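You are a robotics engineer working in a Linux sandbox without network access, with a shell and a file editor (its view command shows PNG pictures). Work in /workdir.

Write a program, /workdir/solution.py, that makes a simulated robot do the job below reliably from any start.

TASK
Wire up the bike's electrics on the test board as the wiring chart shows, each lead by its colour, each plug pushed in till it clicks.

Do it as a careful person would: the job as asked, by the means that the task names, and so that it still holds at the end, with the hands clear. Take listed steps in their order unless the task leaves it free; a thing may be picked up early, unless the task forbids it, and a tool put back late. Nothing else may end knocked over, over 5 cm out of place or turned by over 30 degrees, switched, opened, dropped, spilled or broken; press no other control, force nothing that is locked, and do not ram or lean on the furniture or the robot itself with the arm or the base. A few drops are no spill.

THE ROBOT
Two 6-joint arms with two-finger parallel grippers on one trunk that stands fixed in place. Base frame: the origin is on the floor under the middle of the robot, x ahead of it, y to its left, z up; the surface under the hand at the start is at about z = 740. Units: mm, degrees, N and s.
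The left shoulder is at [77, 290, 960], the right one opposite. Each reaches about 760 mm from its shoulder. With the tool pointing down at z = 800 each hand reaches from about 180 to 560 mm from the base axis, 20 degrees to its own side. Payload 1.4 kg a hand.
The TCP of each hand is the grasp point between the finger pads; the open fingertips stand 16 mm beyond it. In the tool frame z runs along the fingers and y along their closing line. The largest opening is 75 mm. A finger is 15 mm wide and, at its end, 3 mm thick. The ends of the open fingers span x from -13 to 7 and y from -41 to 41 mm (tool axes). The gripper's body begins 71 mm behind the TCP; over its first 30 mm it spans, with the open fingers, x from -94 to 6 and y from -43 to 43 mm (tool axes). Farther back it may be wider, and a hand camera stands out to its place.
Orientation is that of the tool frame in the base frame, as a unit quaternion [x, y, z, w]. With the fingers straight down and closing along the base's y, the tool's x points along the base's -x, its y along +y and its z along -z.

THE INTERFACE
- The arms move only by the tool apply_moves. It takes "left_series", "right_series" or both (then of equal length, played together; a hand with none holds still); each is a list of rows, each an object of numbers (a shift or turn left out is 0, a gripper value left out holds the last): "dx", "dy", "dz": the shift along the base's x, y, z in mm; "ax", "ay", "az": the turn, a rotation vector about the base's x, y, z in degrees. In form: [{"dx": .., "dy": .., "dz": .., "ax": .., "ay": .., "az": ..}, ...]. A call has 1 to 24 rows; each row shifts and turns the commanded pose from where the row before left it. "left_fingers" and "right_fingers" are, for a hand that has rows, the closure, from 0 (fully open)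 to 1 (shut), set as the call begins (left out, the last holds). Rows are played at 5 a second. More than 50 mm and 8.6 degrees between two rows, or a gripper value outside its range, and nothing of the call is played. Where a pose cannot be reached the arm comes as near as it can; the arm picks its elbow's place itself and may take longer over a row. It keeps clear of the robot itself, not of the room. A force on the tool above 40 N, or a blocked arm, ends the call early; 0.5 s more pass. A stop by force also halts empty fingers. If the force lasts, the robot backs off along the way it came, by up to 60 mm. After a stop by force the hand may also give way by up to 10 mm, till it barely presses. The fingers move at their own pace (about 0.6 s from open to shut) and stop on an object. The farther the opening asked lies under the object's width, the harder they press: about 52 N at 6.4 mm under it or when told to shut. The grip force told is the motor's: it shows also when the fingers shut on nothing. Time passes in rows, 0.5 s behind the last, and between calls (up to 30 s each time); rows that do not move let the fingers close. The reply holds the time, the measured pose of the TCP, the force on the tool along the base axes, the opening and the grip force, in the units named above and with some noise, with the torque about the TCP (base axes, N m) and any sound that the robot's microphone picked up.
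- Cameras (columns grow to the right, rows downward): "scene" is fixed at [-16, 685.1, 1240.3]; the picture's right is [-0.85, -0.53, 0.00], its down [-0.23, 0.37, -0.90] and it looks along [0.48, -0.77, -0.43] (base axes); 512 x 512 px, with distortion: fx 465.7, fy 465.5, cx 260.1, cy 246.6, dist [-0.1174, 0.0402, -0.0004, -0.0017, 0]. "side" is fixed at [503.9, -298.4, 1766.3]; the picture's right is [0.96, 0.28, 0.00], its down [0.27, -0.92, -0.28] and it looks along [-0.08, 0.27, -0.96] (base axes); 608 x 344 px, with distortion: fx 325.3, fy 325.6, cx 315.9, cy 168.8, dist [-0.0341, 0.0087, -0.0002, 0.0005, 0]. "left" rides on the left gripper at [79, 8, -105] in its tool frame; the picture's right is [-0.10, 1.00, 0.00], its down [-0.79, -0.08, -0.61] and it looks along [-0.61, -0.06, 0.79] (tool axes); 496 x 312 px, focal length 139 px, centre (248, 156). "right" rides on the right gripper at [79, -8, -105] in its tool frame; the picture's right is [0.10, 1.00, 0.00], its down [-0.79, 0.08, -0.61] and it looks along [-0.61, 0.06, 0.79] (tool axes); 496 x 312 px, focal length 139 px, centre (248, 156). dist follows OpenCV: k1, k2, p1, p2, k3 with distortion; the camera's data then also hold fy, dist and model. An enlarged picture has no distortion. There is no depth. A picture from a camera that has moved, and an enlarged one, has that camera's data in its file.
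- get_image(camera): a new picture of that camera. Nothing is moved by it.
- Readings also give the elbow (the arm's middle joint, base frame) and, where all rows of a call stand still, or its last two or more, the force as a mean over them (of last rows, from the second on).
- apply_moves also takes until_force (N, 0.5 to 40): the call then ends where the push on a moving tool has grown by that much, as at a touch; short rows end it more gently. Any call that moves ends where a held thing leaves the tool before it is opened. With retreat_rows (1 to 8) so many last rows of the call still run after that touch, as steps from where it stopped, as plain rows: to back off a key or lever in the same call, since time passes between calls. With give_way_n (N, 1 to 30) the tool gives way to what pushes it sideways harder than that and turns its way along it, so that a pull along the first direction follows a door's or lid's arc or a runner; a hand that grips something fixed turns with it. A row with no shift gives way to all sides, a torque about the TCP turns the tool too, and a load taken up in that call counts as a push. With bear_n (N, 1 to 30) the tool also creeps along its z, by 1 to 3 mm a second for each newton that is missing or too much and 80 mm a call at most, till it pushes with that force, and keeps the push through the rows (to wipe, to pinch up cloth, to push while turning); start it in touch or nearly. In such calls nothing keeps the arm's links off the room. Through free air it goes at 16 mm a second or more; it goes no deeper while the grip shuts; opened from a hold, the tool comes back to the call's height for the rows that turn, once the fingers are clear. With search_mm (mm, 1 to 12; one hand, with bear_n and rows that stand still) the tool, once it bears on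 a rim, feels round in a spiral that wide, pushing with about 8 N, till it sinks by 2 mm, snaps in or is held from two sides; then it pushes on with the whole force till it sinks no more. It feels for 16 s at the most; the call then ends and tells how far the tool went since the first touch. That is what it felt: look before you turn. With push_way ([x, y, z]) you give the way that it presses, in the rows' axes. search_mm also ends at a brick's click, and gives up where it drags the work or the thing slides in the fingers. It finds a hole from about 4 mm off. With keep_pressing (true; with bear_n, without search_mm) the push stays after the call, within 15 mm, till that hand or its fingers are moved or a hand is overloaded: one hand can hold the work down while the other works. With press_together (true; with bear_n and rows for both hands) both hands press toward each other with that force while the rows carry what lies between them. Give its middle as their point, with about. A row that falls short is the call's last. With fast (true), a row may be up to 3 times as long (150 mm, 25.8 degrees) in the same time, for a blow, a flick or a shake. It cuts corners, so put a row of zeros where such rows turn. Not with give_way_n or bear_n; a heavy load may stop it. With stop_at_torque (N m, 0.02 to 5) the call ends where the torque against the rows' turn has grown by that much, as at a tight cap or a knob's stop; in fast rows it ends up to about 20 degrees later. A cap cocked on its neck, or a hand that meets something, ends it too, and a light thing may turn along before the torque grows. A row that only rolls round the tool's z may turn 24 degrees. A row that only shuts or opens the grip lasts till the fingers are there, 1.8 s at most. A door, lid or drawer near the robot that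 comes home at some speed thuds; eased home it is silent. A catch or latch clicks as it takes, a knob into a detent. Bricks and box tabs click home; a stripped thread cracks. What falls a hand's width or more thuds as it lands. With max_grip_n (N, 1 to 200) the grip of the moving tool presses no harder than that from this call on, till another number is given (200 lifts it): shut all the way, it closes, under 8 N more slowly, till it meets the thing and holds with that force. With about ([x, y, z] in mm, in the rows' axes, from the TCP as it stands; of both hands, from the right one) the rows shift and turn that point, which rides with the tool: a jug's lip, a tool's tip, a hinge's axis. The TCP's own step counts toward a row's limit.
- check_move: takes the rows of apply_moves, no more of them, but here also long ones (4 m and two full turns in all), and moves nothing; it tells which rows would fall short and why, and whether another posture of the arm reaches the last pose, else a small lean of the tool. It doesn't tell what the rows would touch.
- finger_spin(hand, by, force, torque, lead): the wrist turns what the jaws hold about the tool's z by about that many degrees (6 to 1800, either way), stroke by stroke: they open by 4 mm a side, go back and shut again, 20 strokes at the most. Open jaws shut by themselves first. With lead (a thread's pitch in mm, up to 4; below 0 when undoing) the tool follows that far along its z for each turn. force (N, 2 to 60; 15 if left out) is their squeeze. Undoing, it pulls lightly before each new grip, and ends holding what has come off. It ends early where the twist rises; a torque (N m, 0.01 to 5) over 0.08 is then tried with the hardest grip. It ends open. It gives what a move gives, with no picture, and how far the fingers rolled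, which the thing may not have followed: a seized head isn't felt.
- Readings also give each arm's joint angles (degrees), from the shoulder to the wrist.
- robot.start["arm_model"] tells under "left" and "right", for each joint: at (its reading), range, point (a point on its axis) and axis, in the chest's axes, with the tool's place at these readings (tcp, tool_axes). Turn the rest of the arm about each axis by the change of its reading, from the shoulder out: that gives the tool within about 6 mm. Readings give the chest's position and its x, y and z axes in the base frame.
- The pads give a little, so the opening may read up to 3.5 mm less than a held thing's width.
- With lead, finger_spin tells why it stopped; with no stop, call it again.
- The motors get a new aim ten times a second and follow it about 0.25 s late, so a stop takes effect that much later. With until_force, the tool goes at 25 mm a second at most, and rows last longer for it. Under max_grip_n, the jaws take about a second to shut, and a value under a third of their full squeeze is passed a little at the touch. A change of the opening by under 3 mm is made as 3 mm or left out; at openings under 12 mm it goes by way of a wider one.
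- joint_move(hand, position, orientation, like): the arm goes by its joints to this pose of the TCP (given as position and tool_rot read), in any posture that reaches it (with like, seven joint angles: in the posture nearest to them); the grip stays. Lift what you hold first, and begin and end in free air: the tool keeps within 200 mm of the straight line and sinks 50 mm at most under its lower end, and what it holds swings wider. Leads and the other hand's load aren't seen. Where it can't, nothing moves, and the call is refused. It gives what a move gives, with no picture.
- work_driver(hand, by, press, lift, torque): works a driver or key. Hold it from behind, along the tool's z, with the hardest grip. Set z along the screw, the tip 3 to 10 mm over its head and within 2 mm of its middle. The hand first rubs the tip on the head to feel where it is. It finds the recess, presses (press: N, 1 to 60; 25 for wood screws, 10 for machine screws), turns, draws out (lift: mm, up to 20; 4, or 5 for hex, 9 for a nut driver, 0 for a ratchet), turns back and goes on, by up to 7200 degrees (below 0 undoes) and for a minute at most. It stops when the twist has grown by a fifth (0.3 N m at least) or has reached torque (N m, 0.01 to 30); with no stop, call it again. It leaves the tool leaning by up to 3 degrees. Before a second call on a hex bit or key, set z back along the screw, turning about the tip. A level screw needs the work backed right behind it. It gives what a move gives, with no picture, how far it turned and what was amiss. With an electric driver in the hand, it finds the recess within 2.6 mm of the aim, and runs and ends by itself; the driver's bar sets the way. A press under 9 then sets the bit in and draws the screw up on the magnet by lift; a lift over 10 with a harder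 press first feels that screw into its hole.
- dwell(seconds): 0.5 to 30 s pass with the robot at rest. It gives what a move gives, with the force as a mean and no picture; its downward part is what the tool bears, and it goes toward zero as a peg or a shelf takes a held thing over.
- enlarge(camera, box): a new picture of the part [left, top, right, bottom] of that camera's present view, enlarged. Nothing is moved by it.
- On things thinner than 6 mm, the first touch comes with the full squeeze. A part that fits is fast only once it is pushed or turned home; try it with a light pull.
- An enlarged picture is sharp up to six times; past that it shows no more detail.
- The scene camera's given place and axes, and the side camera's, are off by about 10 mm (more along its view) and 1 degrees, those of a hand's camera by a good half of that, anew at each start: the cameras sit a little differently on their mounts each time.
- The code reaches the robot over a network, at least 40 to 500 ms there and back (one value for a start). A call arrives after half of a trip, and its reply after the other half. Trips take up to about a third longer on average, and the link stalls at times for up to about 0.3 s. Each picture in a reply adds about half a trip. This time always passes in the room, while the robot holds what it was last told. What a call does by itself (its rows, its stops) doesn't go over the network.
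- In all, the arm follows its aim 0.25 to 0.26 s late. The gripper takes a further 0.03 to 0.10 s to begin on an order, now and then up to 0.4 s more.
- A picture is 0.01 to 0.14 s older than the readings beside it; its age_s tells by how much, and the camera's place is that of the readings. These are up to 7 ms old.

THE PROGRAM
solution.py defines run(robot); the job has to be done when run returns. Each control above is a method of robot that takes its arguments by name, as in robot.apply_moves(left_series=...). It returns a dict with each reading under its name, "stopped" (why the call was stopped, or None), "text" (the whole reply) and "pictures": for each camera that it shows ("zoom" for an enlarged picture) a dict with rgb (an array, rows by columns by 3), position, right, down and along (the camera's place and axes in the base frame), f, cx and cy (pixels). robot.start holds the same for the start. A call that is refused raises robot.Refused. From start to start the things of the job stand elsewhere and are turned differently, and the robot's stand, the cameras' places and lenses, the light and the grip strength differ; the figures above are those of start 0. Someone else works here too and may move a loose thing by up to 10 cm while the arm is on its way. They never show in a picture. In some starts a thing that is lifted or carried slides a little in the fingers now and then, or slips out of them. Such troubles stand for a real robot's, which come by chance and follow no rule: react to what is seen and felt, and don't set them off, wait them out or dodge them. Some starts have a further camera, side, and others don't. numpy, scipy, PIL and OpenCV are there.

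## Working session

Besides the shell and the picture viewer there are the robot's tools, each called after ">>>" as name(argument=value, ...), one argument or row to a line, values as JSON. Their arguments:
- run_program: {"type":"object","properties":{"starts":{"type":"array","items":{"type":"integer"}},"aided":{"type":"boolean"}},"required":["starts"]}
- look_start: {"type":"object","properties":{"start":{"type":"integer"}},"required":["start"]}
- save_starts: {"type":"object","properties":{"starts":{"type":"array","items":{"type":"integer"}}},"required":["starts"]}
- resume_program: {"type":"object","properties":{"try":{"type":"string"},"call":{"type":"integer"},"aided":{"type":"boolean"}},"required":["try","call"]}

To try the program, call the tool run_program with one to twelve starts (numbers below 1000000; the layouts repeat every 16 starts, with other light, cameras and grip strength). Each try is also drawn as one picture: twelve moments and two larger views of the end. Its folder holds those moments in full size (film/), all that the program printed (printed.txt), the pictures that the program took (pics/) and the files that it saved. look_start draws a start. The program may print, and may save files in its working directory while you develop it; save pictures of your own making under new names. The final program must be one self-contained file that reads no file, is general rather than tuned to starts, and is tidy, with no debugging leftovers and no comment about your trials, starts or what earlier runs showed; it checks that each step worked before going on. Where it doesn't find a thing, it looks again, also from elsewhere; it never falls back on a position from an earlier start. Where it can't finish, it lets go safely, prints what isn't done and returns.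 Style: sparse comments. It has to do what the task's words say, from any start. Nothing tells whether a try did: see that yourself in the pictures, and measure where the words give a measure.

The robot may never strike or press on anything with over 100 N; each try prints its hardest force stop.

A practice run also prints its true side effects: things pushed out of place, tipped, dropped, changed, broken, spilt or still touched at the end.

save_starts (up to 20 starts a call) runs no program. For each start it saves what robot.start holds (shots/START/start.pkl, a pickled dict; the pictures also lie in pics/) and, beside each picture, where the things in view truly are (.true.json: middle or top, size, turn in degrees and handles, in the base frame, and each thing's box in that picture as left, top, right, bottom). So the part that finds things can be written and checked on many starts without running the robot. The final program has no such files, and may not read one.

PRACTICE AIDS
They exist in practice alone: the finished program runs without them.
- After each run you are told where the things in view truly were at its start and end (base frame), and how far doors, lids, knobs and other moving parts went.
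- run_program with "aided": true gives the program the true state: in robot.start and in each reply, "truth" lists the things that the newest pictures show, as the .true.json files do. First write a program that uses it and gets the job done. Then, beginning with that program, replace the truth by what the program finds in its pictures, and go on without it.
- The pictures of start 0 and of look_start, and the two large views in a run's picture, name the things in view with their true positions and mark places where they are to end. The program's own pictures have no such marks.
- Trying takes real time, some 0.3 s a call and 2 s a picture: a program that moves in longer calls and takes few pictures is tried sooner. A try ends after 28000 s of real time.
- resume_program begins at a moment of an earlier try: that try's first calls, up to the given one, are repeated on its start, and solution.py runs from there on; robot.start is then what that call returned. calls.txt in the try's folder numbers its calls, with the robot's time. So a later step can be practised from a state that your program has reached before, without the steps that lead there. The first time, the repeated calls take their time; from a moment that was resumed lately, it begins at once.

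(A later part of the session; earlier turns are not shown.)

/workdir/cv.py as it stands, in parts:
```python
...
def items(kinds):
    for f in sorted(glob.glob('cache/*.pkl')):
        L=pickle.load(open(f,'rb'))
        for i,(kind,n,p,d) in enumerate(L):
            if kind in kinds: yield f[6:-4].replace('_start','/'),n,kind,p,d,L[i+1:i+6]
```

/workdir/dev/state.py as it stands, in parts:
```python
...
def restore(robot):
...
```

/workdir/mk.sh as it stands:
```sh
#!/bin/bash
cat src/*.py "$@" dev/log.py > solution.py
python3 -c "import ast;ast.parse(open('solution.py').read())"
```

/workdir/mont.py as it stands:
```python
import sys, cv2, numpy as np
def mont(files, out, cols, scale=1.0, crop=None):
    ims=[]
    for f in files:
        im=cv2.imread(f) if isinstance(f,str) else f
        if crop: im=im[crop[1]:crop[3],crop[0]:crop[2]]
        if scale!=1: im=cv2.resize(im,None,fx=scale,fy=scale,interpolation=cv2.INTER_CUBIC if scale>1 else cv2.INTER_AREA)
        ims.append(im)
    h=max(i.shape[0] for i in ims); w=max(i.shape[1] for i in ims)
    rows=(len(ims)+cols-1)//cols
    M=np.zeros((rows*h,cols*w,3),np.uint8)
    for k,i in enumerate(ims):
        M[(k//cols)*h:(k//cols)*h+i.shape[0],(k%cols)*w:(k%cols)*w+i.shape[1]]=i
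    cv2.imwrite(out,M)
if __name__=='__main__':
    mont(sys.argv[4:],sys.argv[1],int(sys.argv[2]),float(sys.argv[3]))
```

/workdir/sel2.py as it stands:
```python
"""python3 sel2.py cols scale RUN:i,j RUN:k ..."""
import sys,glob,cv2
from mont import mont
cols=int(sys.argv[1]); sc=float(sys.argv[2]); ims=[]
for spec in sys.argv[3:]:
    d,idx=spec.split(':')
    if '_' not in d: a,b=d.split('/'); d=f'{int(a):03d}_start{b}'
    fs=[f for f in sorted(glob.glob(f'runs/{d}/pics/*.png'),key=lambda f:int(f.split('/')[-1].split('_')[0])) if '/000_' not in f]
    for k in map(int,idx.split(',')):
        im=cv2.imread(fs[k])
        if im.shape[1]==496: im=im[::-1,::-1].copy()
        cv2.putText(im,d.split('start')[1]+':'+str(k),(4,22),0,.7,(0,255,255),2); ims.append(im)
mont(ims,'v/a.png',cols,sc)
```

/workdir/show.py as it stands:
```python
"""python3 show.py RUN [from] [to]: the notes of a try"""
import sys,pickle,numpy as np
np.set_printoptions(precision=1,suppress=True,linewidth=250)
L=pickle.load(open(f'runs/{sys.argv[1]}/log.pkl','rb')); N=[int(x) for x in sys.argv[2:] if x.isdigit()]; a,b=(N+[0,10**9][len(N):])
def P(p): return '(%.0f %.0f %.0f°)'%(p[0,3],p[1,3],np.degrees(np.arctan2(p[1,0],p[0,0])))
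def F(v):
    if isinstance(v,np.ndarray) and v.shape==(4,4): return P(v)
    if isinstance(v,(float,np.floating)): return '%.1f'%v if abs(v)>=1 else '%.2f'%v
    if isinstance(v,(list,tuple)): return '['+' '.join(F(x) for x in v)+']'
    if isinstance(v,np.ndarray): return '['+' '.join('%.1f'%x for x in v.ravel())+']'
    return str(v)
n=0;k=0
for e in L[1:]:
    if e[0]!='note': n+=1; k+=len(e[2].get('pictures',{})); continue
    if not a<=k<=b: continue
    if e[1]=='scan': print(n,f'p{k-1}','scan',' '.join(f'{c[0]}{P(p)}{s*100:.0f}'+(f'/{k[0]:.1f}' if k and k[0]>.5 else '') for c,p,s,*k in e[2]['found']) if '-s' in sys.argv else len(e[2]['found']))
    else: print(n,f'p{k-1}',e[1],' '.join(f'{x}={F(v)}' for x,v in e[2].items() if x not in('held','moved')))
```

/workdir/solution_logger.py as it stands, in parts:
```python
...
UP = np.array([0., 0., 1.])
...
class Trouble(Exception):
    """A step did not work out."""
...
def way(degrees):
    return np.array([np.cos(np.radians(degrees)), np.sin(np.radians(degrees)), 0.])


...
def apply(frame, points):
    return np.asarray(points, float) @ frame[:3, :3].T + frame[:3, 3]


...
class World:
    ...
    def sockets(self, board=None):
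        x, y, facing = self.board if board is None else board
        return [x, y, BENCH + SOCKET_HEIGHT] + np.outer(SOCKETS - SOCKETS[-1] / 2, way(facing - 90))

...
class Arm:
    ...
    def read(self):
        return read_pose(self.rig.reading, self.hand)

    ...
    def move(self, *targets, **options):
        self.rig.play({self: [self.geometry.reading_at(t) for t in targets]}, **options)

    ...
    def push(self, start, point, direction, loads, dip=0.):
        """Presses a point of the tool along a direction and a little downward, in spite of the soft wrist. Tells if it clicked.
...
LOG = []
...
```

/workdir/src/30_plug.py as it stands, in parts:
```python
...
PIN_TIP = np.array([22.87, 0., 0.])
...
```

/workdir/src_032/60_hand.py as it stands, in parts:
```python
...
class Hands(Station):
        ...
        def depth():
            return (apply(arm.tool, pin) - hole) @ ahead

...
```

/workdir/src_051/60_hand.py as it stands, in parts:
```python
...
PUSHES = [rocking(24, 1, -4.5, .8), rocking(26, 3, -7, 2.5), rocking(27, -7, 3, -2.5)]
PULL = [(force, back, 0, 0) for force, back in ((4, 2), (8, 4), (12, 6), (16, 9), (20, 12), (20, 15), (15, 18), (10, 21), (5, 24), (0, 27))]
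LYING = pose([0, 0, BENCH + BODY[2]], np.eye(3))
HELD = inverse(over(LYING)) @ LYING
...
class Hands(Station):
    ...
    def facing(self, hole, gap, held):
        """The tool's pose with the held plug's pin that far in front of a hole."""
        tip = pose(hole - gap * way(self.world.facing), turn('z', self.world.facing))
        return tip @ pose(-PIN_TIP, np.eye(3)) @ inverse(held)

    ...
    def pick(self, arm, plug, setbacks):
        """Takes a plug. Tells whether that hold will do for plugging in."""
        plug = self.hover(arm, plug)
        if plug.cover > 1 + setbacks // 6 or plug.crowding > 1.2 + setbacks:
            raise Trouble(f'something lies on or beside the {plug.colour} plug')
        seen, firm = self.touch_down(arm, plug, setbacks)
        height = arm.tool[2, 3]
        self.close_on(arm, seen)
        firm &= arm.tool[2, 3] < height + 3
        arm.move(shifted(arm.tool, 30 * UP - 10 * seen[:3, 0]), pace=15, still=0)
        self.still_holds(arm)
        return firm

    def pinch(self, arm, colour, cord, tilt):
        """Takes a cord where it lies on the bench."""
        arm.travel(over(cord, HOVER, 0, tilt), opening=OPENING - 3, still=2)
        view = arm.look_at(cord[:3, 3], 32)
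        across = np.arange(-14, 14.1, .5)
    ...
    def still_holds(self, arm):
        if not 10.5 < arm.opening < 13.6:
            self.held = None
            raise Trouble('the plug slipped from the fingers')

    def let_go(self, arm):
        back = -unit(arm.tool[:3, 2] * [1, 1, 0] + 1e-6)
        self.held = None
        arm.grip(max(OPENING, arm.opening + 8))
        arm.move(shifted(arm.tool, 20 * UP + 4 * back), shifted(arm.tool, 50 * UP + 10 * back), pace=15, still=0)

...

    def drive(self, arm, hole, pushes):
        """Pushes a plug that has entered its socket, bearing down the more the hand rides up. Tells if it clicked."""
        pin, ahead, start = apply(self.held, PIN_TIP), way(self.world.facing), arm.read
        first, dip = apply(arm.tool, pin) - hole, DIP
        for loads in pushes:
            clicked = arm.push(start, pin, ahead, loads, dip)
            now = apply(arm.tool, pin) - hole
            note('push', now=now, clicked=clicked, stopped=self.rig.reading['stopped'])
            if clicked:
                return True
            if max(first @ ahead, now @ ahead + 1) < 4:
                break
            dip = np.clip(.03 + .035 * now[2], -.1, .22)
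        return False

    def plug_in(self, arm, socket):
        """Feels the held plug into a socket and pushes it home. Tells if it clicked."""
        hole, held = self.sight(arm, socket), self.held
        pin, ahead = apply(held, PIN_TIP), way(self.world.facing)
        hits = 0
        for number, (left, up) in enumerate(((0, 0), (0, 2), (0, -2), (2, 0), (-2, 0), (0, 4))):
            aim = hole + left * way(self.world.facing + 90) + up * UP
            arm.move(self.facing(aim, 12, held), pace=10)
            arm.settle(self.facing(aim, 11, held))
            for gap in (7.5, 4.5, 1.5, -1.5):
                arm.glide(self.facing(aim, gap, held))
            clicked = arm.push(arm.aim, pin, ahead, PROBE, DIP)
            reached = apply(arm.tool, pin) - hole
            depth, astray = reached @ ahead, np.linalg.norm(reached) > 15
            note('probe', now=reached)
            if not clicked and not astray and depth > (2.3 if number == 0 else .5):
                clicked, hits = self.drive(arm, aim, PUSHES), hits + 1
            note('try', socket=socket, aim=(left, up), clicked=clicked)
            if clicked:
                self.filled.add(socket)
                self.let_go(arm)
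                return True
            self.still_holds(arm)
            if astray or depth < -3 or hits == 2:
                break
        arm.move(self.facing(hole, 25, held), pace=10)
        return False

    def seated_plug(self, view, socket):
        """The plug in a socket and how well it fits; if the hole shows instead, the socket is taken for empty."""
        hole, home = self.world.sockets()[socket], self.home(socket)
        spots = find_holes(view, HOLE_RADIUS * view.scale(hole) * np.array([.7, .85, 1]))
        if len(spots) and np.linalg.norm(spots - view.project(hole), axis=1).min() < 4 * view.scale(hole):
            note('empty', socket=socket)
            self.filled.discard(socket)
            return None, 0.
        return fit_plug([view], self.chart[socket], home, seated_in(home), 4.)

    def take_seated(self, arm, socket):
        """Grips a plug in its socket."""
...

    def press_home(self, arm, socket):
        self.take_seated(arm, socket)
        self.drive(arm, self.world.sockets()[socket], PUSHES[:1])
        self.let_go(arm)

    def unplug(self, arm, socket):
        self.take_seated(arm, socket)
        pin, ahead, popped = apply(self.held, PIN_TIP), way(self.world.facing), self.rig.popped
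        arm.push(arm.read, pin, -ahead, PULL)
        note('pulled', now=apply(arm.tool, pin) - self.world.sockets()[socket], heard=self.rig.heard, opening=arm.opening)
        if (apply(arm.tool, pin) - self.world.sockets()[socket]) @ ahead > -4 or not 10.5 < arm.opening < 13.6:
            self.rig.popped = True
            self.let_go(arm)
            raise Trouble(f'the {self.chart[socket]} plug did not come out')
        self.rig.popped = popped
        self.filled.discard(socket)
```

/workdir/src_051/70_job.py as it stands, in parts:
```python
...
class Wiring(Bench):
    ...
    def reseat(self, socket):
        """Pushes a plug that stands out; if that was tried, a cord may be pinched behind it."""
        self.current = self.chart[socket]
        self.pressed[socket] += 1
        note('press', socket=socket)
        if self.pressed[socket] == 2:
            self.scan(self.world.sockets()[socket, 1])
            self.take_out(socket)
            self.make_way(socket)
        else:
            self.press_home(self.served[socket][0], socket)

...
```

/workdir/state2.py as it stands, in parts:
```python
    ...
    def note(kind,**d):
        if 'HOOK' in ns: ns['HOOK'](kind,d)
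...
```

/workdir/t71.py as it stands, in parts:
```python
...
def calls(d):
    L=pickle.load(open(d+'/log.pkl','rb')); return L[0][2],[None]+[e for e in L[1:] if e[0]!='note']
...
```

```bash
cd /workdir && python3 show.py 051_start80 -s | grep -v " scan " | awk '$1>=142 && $1<=235' | cut -c1-120 | grep -v "spot\|close\|hang\|land\|resync" | head -24; echo; python3 show.py 051_start74 -s | grep -v " scan " | awk '$1>=168 && $1<=300' | cut -c1-120 | grep -v "spot\|close\|hang\|land\|resync" | head -34; python3 sel2.py 4 .75 51/80:35,36,37,41 51/74:39,40,48,51
```

```text
150 p43 take colour=purple hand=left plug=(392 229 3°) socket=1
157 p45 touch colour=purple toe=-0.01 pitch=0.79 rise=0.11 share=1.0 off=[-1.9 1.4 0.0] plug=(392 229 4°)
158 p45 shut opening=12.2
160 p45 hoisted opening=12.2 hook=[396.5 229.4 1212.2] hand=left lag=9.9
166 p46 sight socket=1 holes=[0 1 2 3] shift=[-0.0 -0.2 -0.2]
174 p46 probe now=[6.3 1.0 1.3]
175 p46 push now=[11.3 -0.6 0.6] clicked=True stopped=None
175 p46 try socket=1 aim=[0 0] clicked=True
179 p47 take colour=purple hand=left plug=(401 5 -36°) socket=2
185 p49 touch colour=purple toe=-0.00 pitch=0.83 rise=0.02 share=0.74 off=[-1.2 -0.5 0.1] plug=(402 1 -39°)
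186 p49 shut opening=12.2
191 p50 sight socket=2 holes=[2 3 4] shift=[0.0 0.1 -0.1]
199 p50 probe now=[7.7 1.0 0.8]
200 p50 push now=[12.4 0.3 -0.3] clicked=True stopped=None
200 p50 try socket=2 aim=[0 0] clicked=True
206 p51 take colour=blue hand=right plug=(425 -335 -2°) socket=12
213 p53 touch colour=blue toe=0.51 pitch=0.79 rise=-0.02 share=1.0 off=[-3.2 0.7 -0.3] plug=(423 -337 -2°)
214 p53 shut opening=12.2
216 p53 hoisted opening=12.2 hook=[418.4 -289.0 1213.1] hand=right lag=7.5
222 p54 sight socket=12 holes=[10 11 12 13] shift=[0.7 -0.5 0.2]
230 p54 probe now=[5.6 1.5 0.5]
231 p54 push now=[8.5 0.6 -0.5] clicked=True stopped=None
231 p54 try socket=12 aim=[0 0] clicked=True
235 p55 take colour=blue hand=right plug=(378 -263 3°) socket=9

168 p39 trouble colour=yellow text=the yellow plug did not go in
185 p45 unplug colour=yellow socket=7
188 p46 seated socket=7 share=0.94 off=[-0.7 -0.2 -0.0 2.0 0.0 0.7]
192 p46 shut opening=12.0
193 p46 pulled now=[-23.2 1.2 -2.6] heard=pop opening=12.0
202 p48 take colour=yellow hand=right plug=(402 -112 4°) socket=7
209 p50 touch colour=yellow toe=-0.07 pitch=0.76 rise=-0.45 share=1.0 off=[0.3 1.1 0.1] plug=(401 -112 5°)
210 p50 shut opening=12.0
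212 p50 trouble colour=yellow text=stopped in row 22 (right hand): the arm was blocked; the commanded pose is now the me
224 p52 take colour=yellow hand=right plug=(365 -108 -49°) socket=10
226 p53 trouble colour=yellow text=the yellow plug lies otherwise than expected
232 p55 take colour=yellow hand=right plug=(365 -107 -44°) socket=10
239 p57 touch colour=yellow toe=1.3 pitch=0.80 rise=-0.26 share=0.97 off=[-3.5 -2.1 -1.3] plug=(364 -107 -47°)
240 p57 shut opening=12.0
242 p57 snag lag=75.0 hook=[374.2 -134.9 1148.2] hand=right
244 p57 hoisted opening=12.0 hook=[338.1 -37.4 1212.9] hand=right lag=7.5
250 p58 sight socket=10 holes=[9 10 11 12] shift=[0.3 0.4 -0.3]
257 p58 probe now=[6.1 -0.1 0.6]
258 p58 push now=[10.0 0.1 -0.5] clicked=True stopped=None
258 p58 try socket=10 aim=[0 0] clicked=True
262 p59 take colour=yellow hand=right plug=(440 -39 -28°) socket=7
268 p61 touch colour=yellow toe=-0.13 pitch=0.77 rise=0.01 share=0.75 off=[3.1 1.1 -0.2] plug=(441 -41 -31°)
269 p61 shut opening=12.0
274 p62 sight socket=7 holes=[6 9] shift=[0.1 -0.2 -0.1]
281 p62 probe now=[6.9 -1.6 1.2]
282 p62 push now=[11.6 -0.2 3.3] clicked=True stopped=None
282 p62 try socket=7 aim=[0 0] clicked=True
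288 p64 take colour=purple hand=right plug=(353 -271 16°) socket=None
295 p66 touch colour=purple toe=0.28 pitch=0.80 rise=-0.67 share=1.0 off=[-2.8 0.9 -0.2] plug=(353 -270 17°)
296 p66 shut opening=12.0
298 p66 hoisted opening=12.0 hook=[350.7 -222.4 1215.0] hand=right lag=5.3
```

View /workdir/v/a.png

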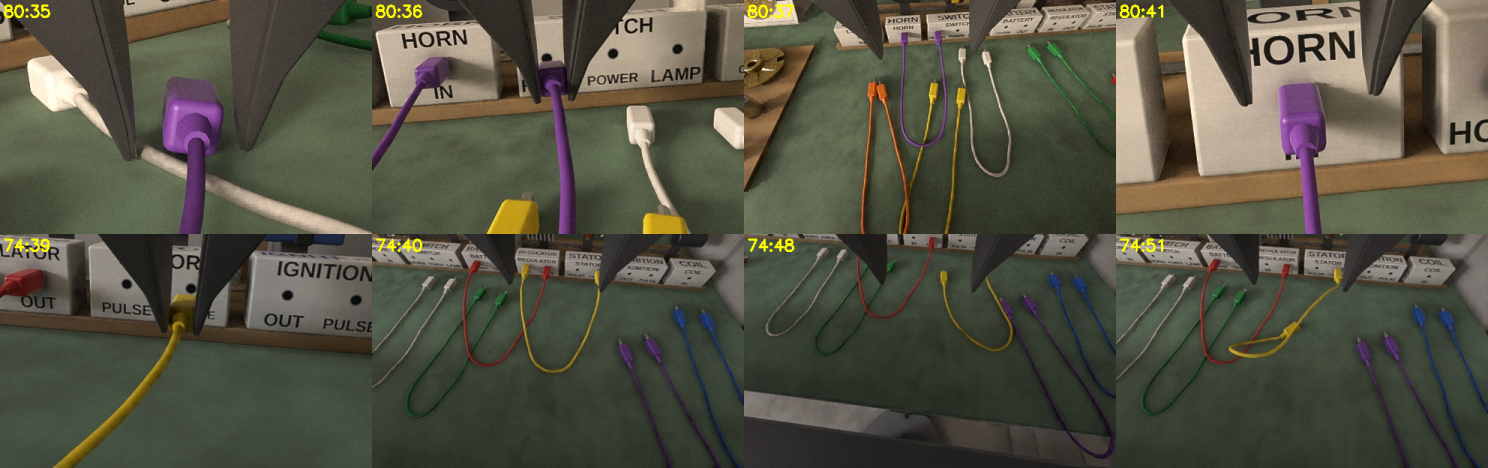

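```bash
cd /workdir && python3 - <<'E'
def sub(f,a,b):
    s=open(f).read(); assert s.count(a)==1,(f,a,s.count(a)); open(f,'w').write(s.replace(a,b))
f='src/60_hand.py'
sub(f,'''PULL = [(force, back, 0, 0) for force, back in ((4, 2), (8, 4), (12, 6), (16, 9), (20, 12), (20, 15), (15, 18), (10, 21), (5, 24), (0, 27))]
''','''PULLS = [[(peak * share, 3 * k, 0, 0) for k, share in enumerate((.25, .5, .75, 1, 1, .75, .5, .25, 0), 1)] for peak in (6, 11, 16, 21)]
''')
sub(f,'''        hits = 0
        for number, (left, up) in enumerate(((0, 0), (0, 2), (0, -2), (2, 0), (-2, 0), (0, 4))):
            aim = hole + left * way(self.world.facing + 90) + up * UP
            arm.move(self.facing(aim, 12, held), pace=10)
            arm.settle''','''        hits = 0
        arm.move(self.facing(hole, 12, held), pace=10)
        for number, (left, up) in enumerate(((0, 0), (0, 2), (0, -2), (2, 0), (-2, 0), (0, 4))):
            aim = hole + left * way(self.world.facing + 90) + up * UP
            arm.settle''')
sub(f,'''            self.still_holds(arm)
            if astray or depth < -3 or hits == 2:
''','''            self.still_holds(arm)
            with contextlib.suppress(Lagging):
                arm.move(self.facing(hole, 12, held), pace=10)
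            if self.depth(arm, hole) > 0:
                return self.regrip(arm, socket)
            if astray or depth < -3 or hits == 2:
''')
sub(f,'''    def drive(self, arm, hole, pushes):''','''    def depth(self, arm, hole):
        """How far the held plug's pin is in a hole."""
        return (apply(arm.tool @ self.held, PIN_TIP) - hole) @ way(self.world.facing)

    def drive(self, arm, hole, pushes):''')
sub(f,'''    def seated_plug(self, view, socket):''','''    def regrip(self, arm, socket):
        """Lets go of a plug that is jammed in its socket, so that it straightens, and pushes it afresh. Tells if it clicked."""
        note('jammed', socket=socket)
        arm.move(arm.tool, pace=10)
        self.let_go(arm)
        self.filled.add(socket)
        if self.press_home(arm, socket, PUSHES[:2]):
            return True
        self.unplug(arm, socket)
        return False

    def seated_plug(self, view, socket):''')
sub(f,'''    def press_home(self, arm, socket):
        self.take_seated(arm, socket)
        self.drive(arm, self.world.sockets()[socket], PUSHES[:1])
        self.let_go(arm)
''','''    def press_home(self, arm, socket, pushes):
        self.take_seated(arm, socket)
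        clicked = self.drive(arm, self.world.sockets()[socket], pushes)
        self.let_go(arm)
        return clicked
''')
s=open(f).read(); a=s.index('    def unplug(self')
s=s[:a]+'''    def unplug(self, arm, socket):
        self.take_seated(arm, socket)
        start, popped = arm.read, self.rig.popped
        for loads in PULLS:
            arm.push(start, apply(self.held, PIN_TIP), -way(self.world.facing), loads)
            note('pulled', peak=loads[3][0], depth=self.depth(arm, self.world.sockets()[socket]), heard=self.rig.heard, opening=arm.opening, stopped=self.rig.reading['stopped'])
            if not 10.5 < arm.opening < 13.6:
                break
            if self.depth(arm, self.world.sockets()[socket]) < -4:
                self.rig.popped = popped
                self.filled.discard(socket)
                return
        self.rig.popped = True
        arm.move(arm.tool, pace=10)
        self.let_go(arm)
        raise Trouble(f'the {self.chart[socket]} plug did not come out')
'''
open(f,'w').write(s)
sub('src/70_job.py','self.press_home(self.served[socket][0], socket)','self.press_home(self.served[socket][0], socket, PUSHES[:1])')
E
python3 show.py 051_start72 -s | awk '$1>=362 && $1<=374' | cut -c1-110
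python3 state2.py 051_start80:122 051_start74:167
cat > dev/x11.py <<'E'


CAP = 200
def run(robot):
    job = restore(robot)
    arm, socket, other = (job.arms[0], 2, 1) if robot.start['t'] < 250 else (job.arms[1], 10, 7)
    for s, hole in enumerate(job.world.sockets()):
        job.served[s] = [arm]
    hole = job.world.sockets()[socket]
    with contextlib.suppress(Lagging):
        arm.move(job.facing(hole, 12, job.held), pace=10)
    print('depth', job.depth(arm, hole), arm.lag)
    print('regrip', job.regrip(arm, socket))
    job.unplug(arm, other)
    print('again', job.plug_in(arm, other))
    job.unplug(arm, socket)
    print('again', job.plug_in(arm, socket))
    for _, k, d in [e for e in LOG if e[0] == 'note']:
        if k in ('push', 'pulled', 'seated'):
            print(k, *[np.round(b, 1) if not isinstance(b, (str, bool)) and b is not None else b for a, b in d.items()])
E
./mk.sh dev/state.py dev/x11.py
```

```text
365 p81 scan g(435 -7 -10°)99 o(394 396 -10°)93 p(356 115 -1°)91 o(388 348 -10°)82 g(435 40 2°)53/1.2
365 p81 unplug colour=purple socket=1
368 p82 seated socket=1 share=1.0 off=[-0.4 0.3 -0.0 -1.4 0.1 0.0]
372 p82 shut opening=12.0
373 p82 pulled now=[-61.2 3.2 -36.1] heard=pop opening=12.0
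373 p82 spot cost=19.3 spot=(408 252 -1°)
373 p82 put colour=purple spot=(408 252 -1°)
051_start80:122 122 184.6
051_start74:167 167 332.0
```

>>> resume_program(
  try="051_start80",
  call=122,
)

```text
start 80: the program ran to its end; ended at 267 s after 55 calls; force stops 0; side effects: none; picture: runs/054_start80/film.png
truly, at the start (base frame, mm): white lead middle [337.0, 112.0, 742.0]; white plug middle [452.0, 122.0, 746.0], turned -103.0 degrees; white plug middle [441.0, 75.0, 746.0], turned -103.0 degrees; purple lead middle [289.0, -199.0, 742.0]; purple plug middle [393.0, -244.0, 746.0], turned -128.0 degrees; purple plug middle [363.0, -283.0, 746.0], turned -120.0 degrees; orange lead middle [279.0, 268.0, 743.0]; orange plug middle [389.0, 295.0, 746.0], turned -87.0 degrees; orange plug middle [384.0, 278.0, 746.0], turned -71.0 degrees; red lead middle [257.0, -178.0, 744.0]; red plug middle [359.0, -145.0, 746.0], turned -92.0 degrees; red plug middle [374.0, -199.0, 747.0], turned -90.0 degrees; yellow lead middle [266.0, 199.0, 742.0]; yellow plug middle [378.0, 189.0, 746.0], turned -104.0 degrees; yellow plug middle [364.0, 143.0, 746.0], turned -109.0 degrees; blue lead middle [333.0, -325.0, 742.0]
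truly, at the end (base frame, mm): white lead middle [336.0, 110.0, 742.0]; white plug middle [452.0, 122.0, 746.0], turned -103.0 degrees; white plug middle [439.0, 75.0, 746.0], turned -95.0 degrees; purple lead middle [371.0, 208.0, 760.0]; purple plug middle [479.0, 238.0, 778.0], turned -90.0 degrees; purple plug middle [479.0, 170.0, 778.0], turned -90.0 degrees; orange lead middle [279.0, 268.0, 743.0]; orange plug middle [389.0, 295.0, 746.0], turned -87.0 degrees; orange plug middle [384.0, 278.0, 746.0], turned -71.0 degrees; red lead middle [257.0, -182.0, 742.0]; red plug middle [359.0, -145.0, 746.0], turned -91.0 degrees; red plug middle [374.0, -200.0, 746.0], turned -87.0 degrees; yellow lead middle [266.0, 199.0, 742.0]; yellow plug middle [378.0, 189.0, 746.0], turned -105.0 degrees; yellow plug middle [364.0, 143.0, 746.0], turned -108.0 degrees; blue lead middle [333.0, -325.0, 742.0]
depth 11.503984024103765 23.389894308967996
regrip True
again True
again True
seated 2 0.9 [-0.7  0.7  0.  -0.7 -0.1  1. ]
push [12.3  0.4  0.3] True None
seated 1 0.9 [-0.1  0.3 -0.  -1.2 -0.   0.1]
pulled 6 -20.8 pop 12.2 None
push [10.6 -0.4  2.6] True None
seated 2 0.9 [ 1.2  0.4  0.  -0.4 -0.1  0.5]
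pulled 6 -17.9 pop 11.8 None
push [11.8  0.3  1.5] True None
```

>>> resume_program(
  try="051_start74",
  call=167,
)

```text
start 74: the program ran to its end; ended at 452 s after 60 calls; force stops 0; side effects: none; picture: runs/055_start74/film.png
truly, at the start (base frame, mm): white lead middle [340.0, 152.0, 742.0]; white plug middle [451.0, 173.0, 746.0], turned -91.0 degrees; white plug middle [450.0, 125.0, 746.0], turned -91.0 degrees; purple lead middle [245.0, -276.0, 742.0]; purple plug middle [345.0, -222.0, 746.0], turned -74.0 degrees; purple plug middle [358.0, -268.0, 746.0], turned -74.0 degrees; orange lead middle [297.0, 385.0, 742.0]; orange plug middle [409.0, 388.0, 746.0], turned -101.0 degrees; orange plug middle [401.0, 341.0, 746.0], turned -101.0 degrees; red lead middle [280.0, -112.0, 742.0]; red plug middle [389.0, -80.0, 746.0], turned -86.0 degrees; red plug middle [392.0, -128.0, 746.0], turned -86.0 degrees; yellow lead middle [324.0, 301.0, 742.0]; yellow plug middle [434.0, 274.0, 746.0], turned -116.0 degrees; yellow plug middle [413.0, 231.0, 746.0], turned -116.0 degrees; blue lead middle [309.0, -352.0, 742.0]
truly, at the end (base frame, mm): white lead middle [340.0, 152.0, 742.0]; white plug middle [451.0, 173.0, 746.0], turned -91.0 degrees; white plug middle [450.0, 125.0, 746.0], turned -91.0 degrees; purple lead middle [245.0, -276.0, 742.0]; purple plug middle [345.0, -222.0, 746.0], turned -74.0 degrees; purple plug middle [358.0, -268.0, 746.0], turned -74.0 degrees; orange lead middle [297.0, 385.0, 742.0]; orange plug middle [409.0, 388.0, 746.0], turned -101.0 degrees; orange plug middle [401.0, 341.0, 746.0], turned -101.0 degrees; red lead middle [375.0, -3.0, 758.0]; red plug middle [479.0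, 73.0, 778.0], turned -90.0 degrees; red plug middle [479.0, -78.0, 778.0], turned -90.0 degrees; yellow lead middle [375.0, -109.0, 759.0]; yellow plug middle [479.0, -35.0, 778.0], turned -90.0 degrees; yellow plug middle [479.0, -184.0, 778.0], turned -89.0 degrees; blue lead middle [309.0, -352.0, 742.0]
depth 8.058236283220529 19.84803901883192
regrip True
again True
again True
seated 10 0.9 [-1.8 -0.  -0.   1.9  0.1  0.1]
push [10.5  0.8  1.3] True None
seated 7 0.9 [-0.5 -0.2 -0.   1.9  0.   0.6]
pulled 6 5.7 None 11.7 None
pulled 11 -21.7 pop 11.7 None
push [10.3 -0.7  1.7] True None
seated 10 0.9 [-0.4  0.3 -0.   1.4  0.1  0.5]
pulled 6 -22.3 pop 12.0 None
push [10.5  0.1  2.2] True None
```

```bash
cd /workdir
./mk.sh && timeout 500 python3 t36.py 0 2>&1 | tail -3
```

```text
0 131 pL1 127 bR12 3 gR13 4 rR8 126 yL7 36 oL6 3 wL0 open [] wall 77 cpu 3
```

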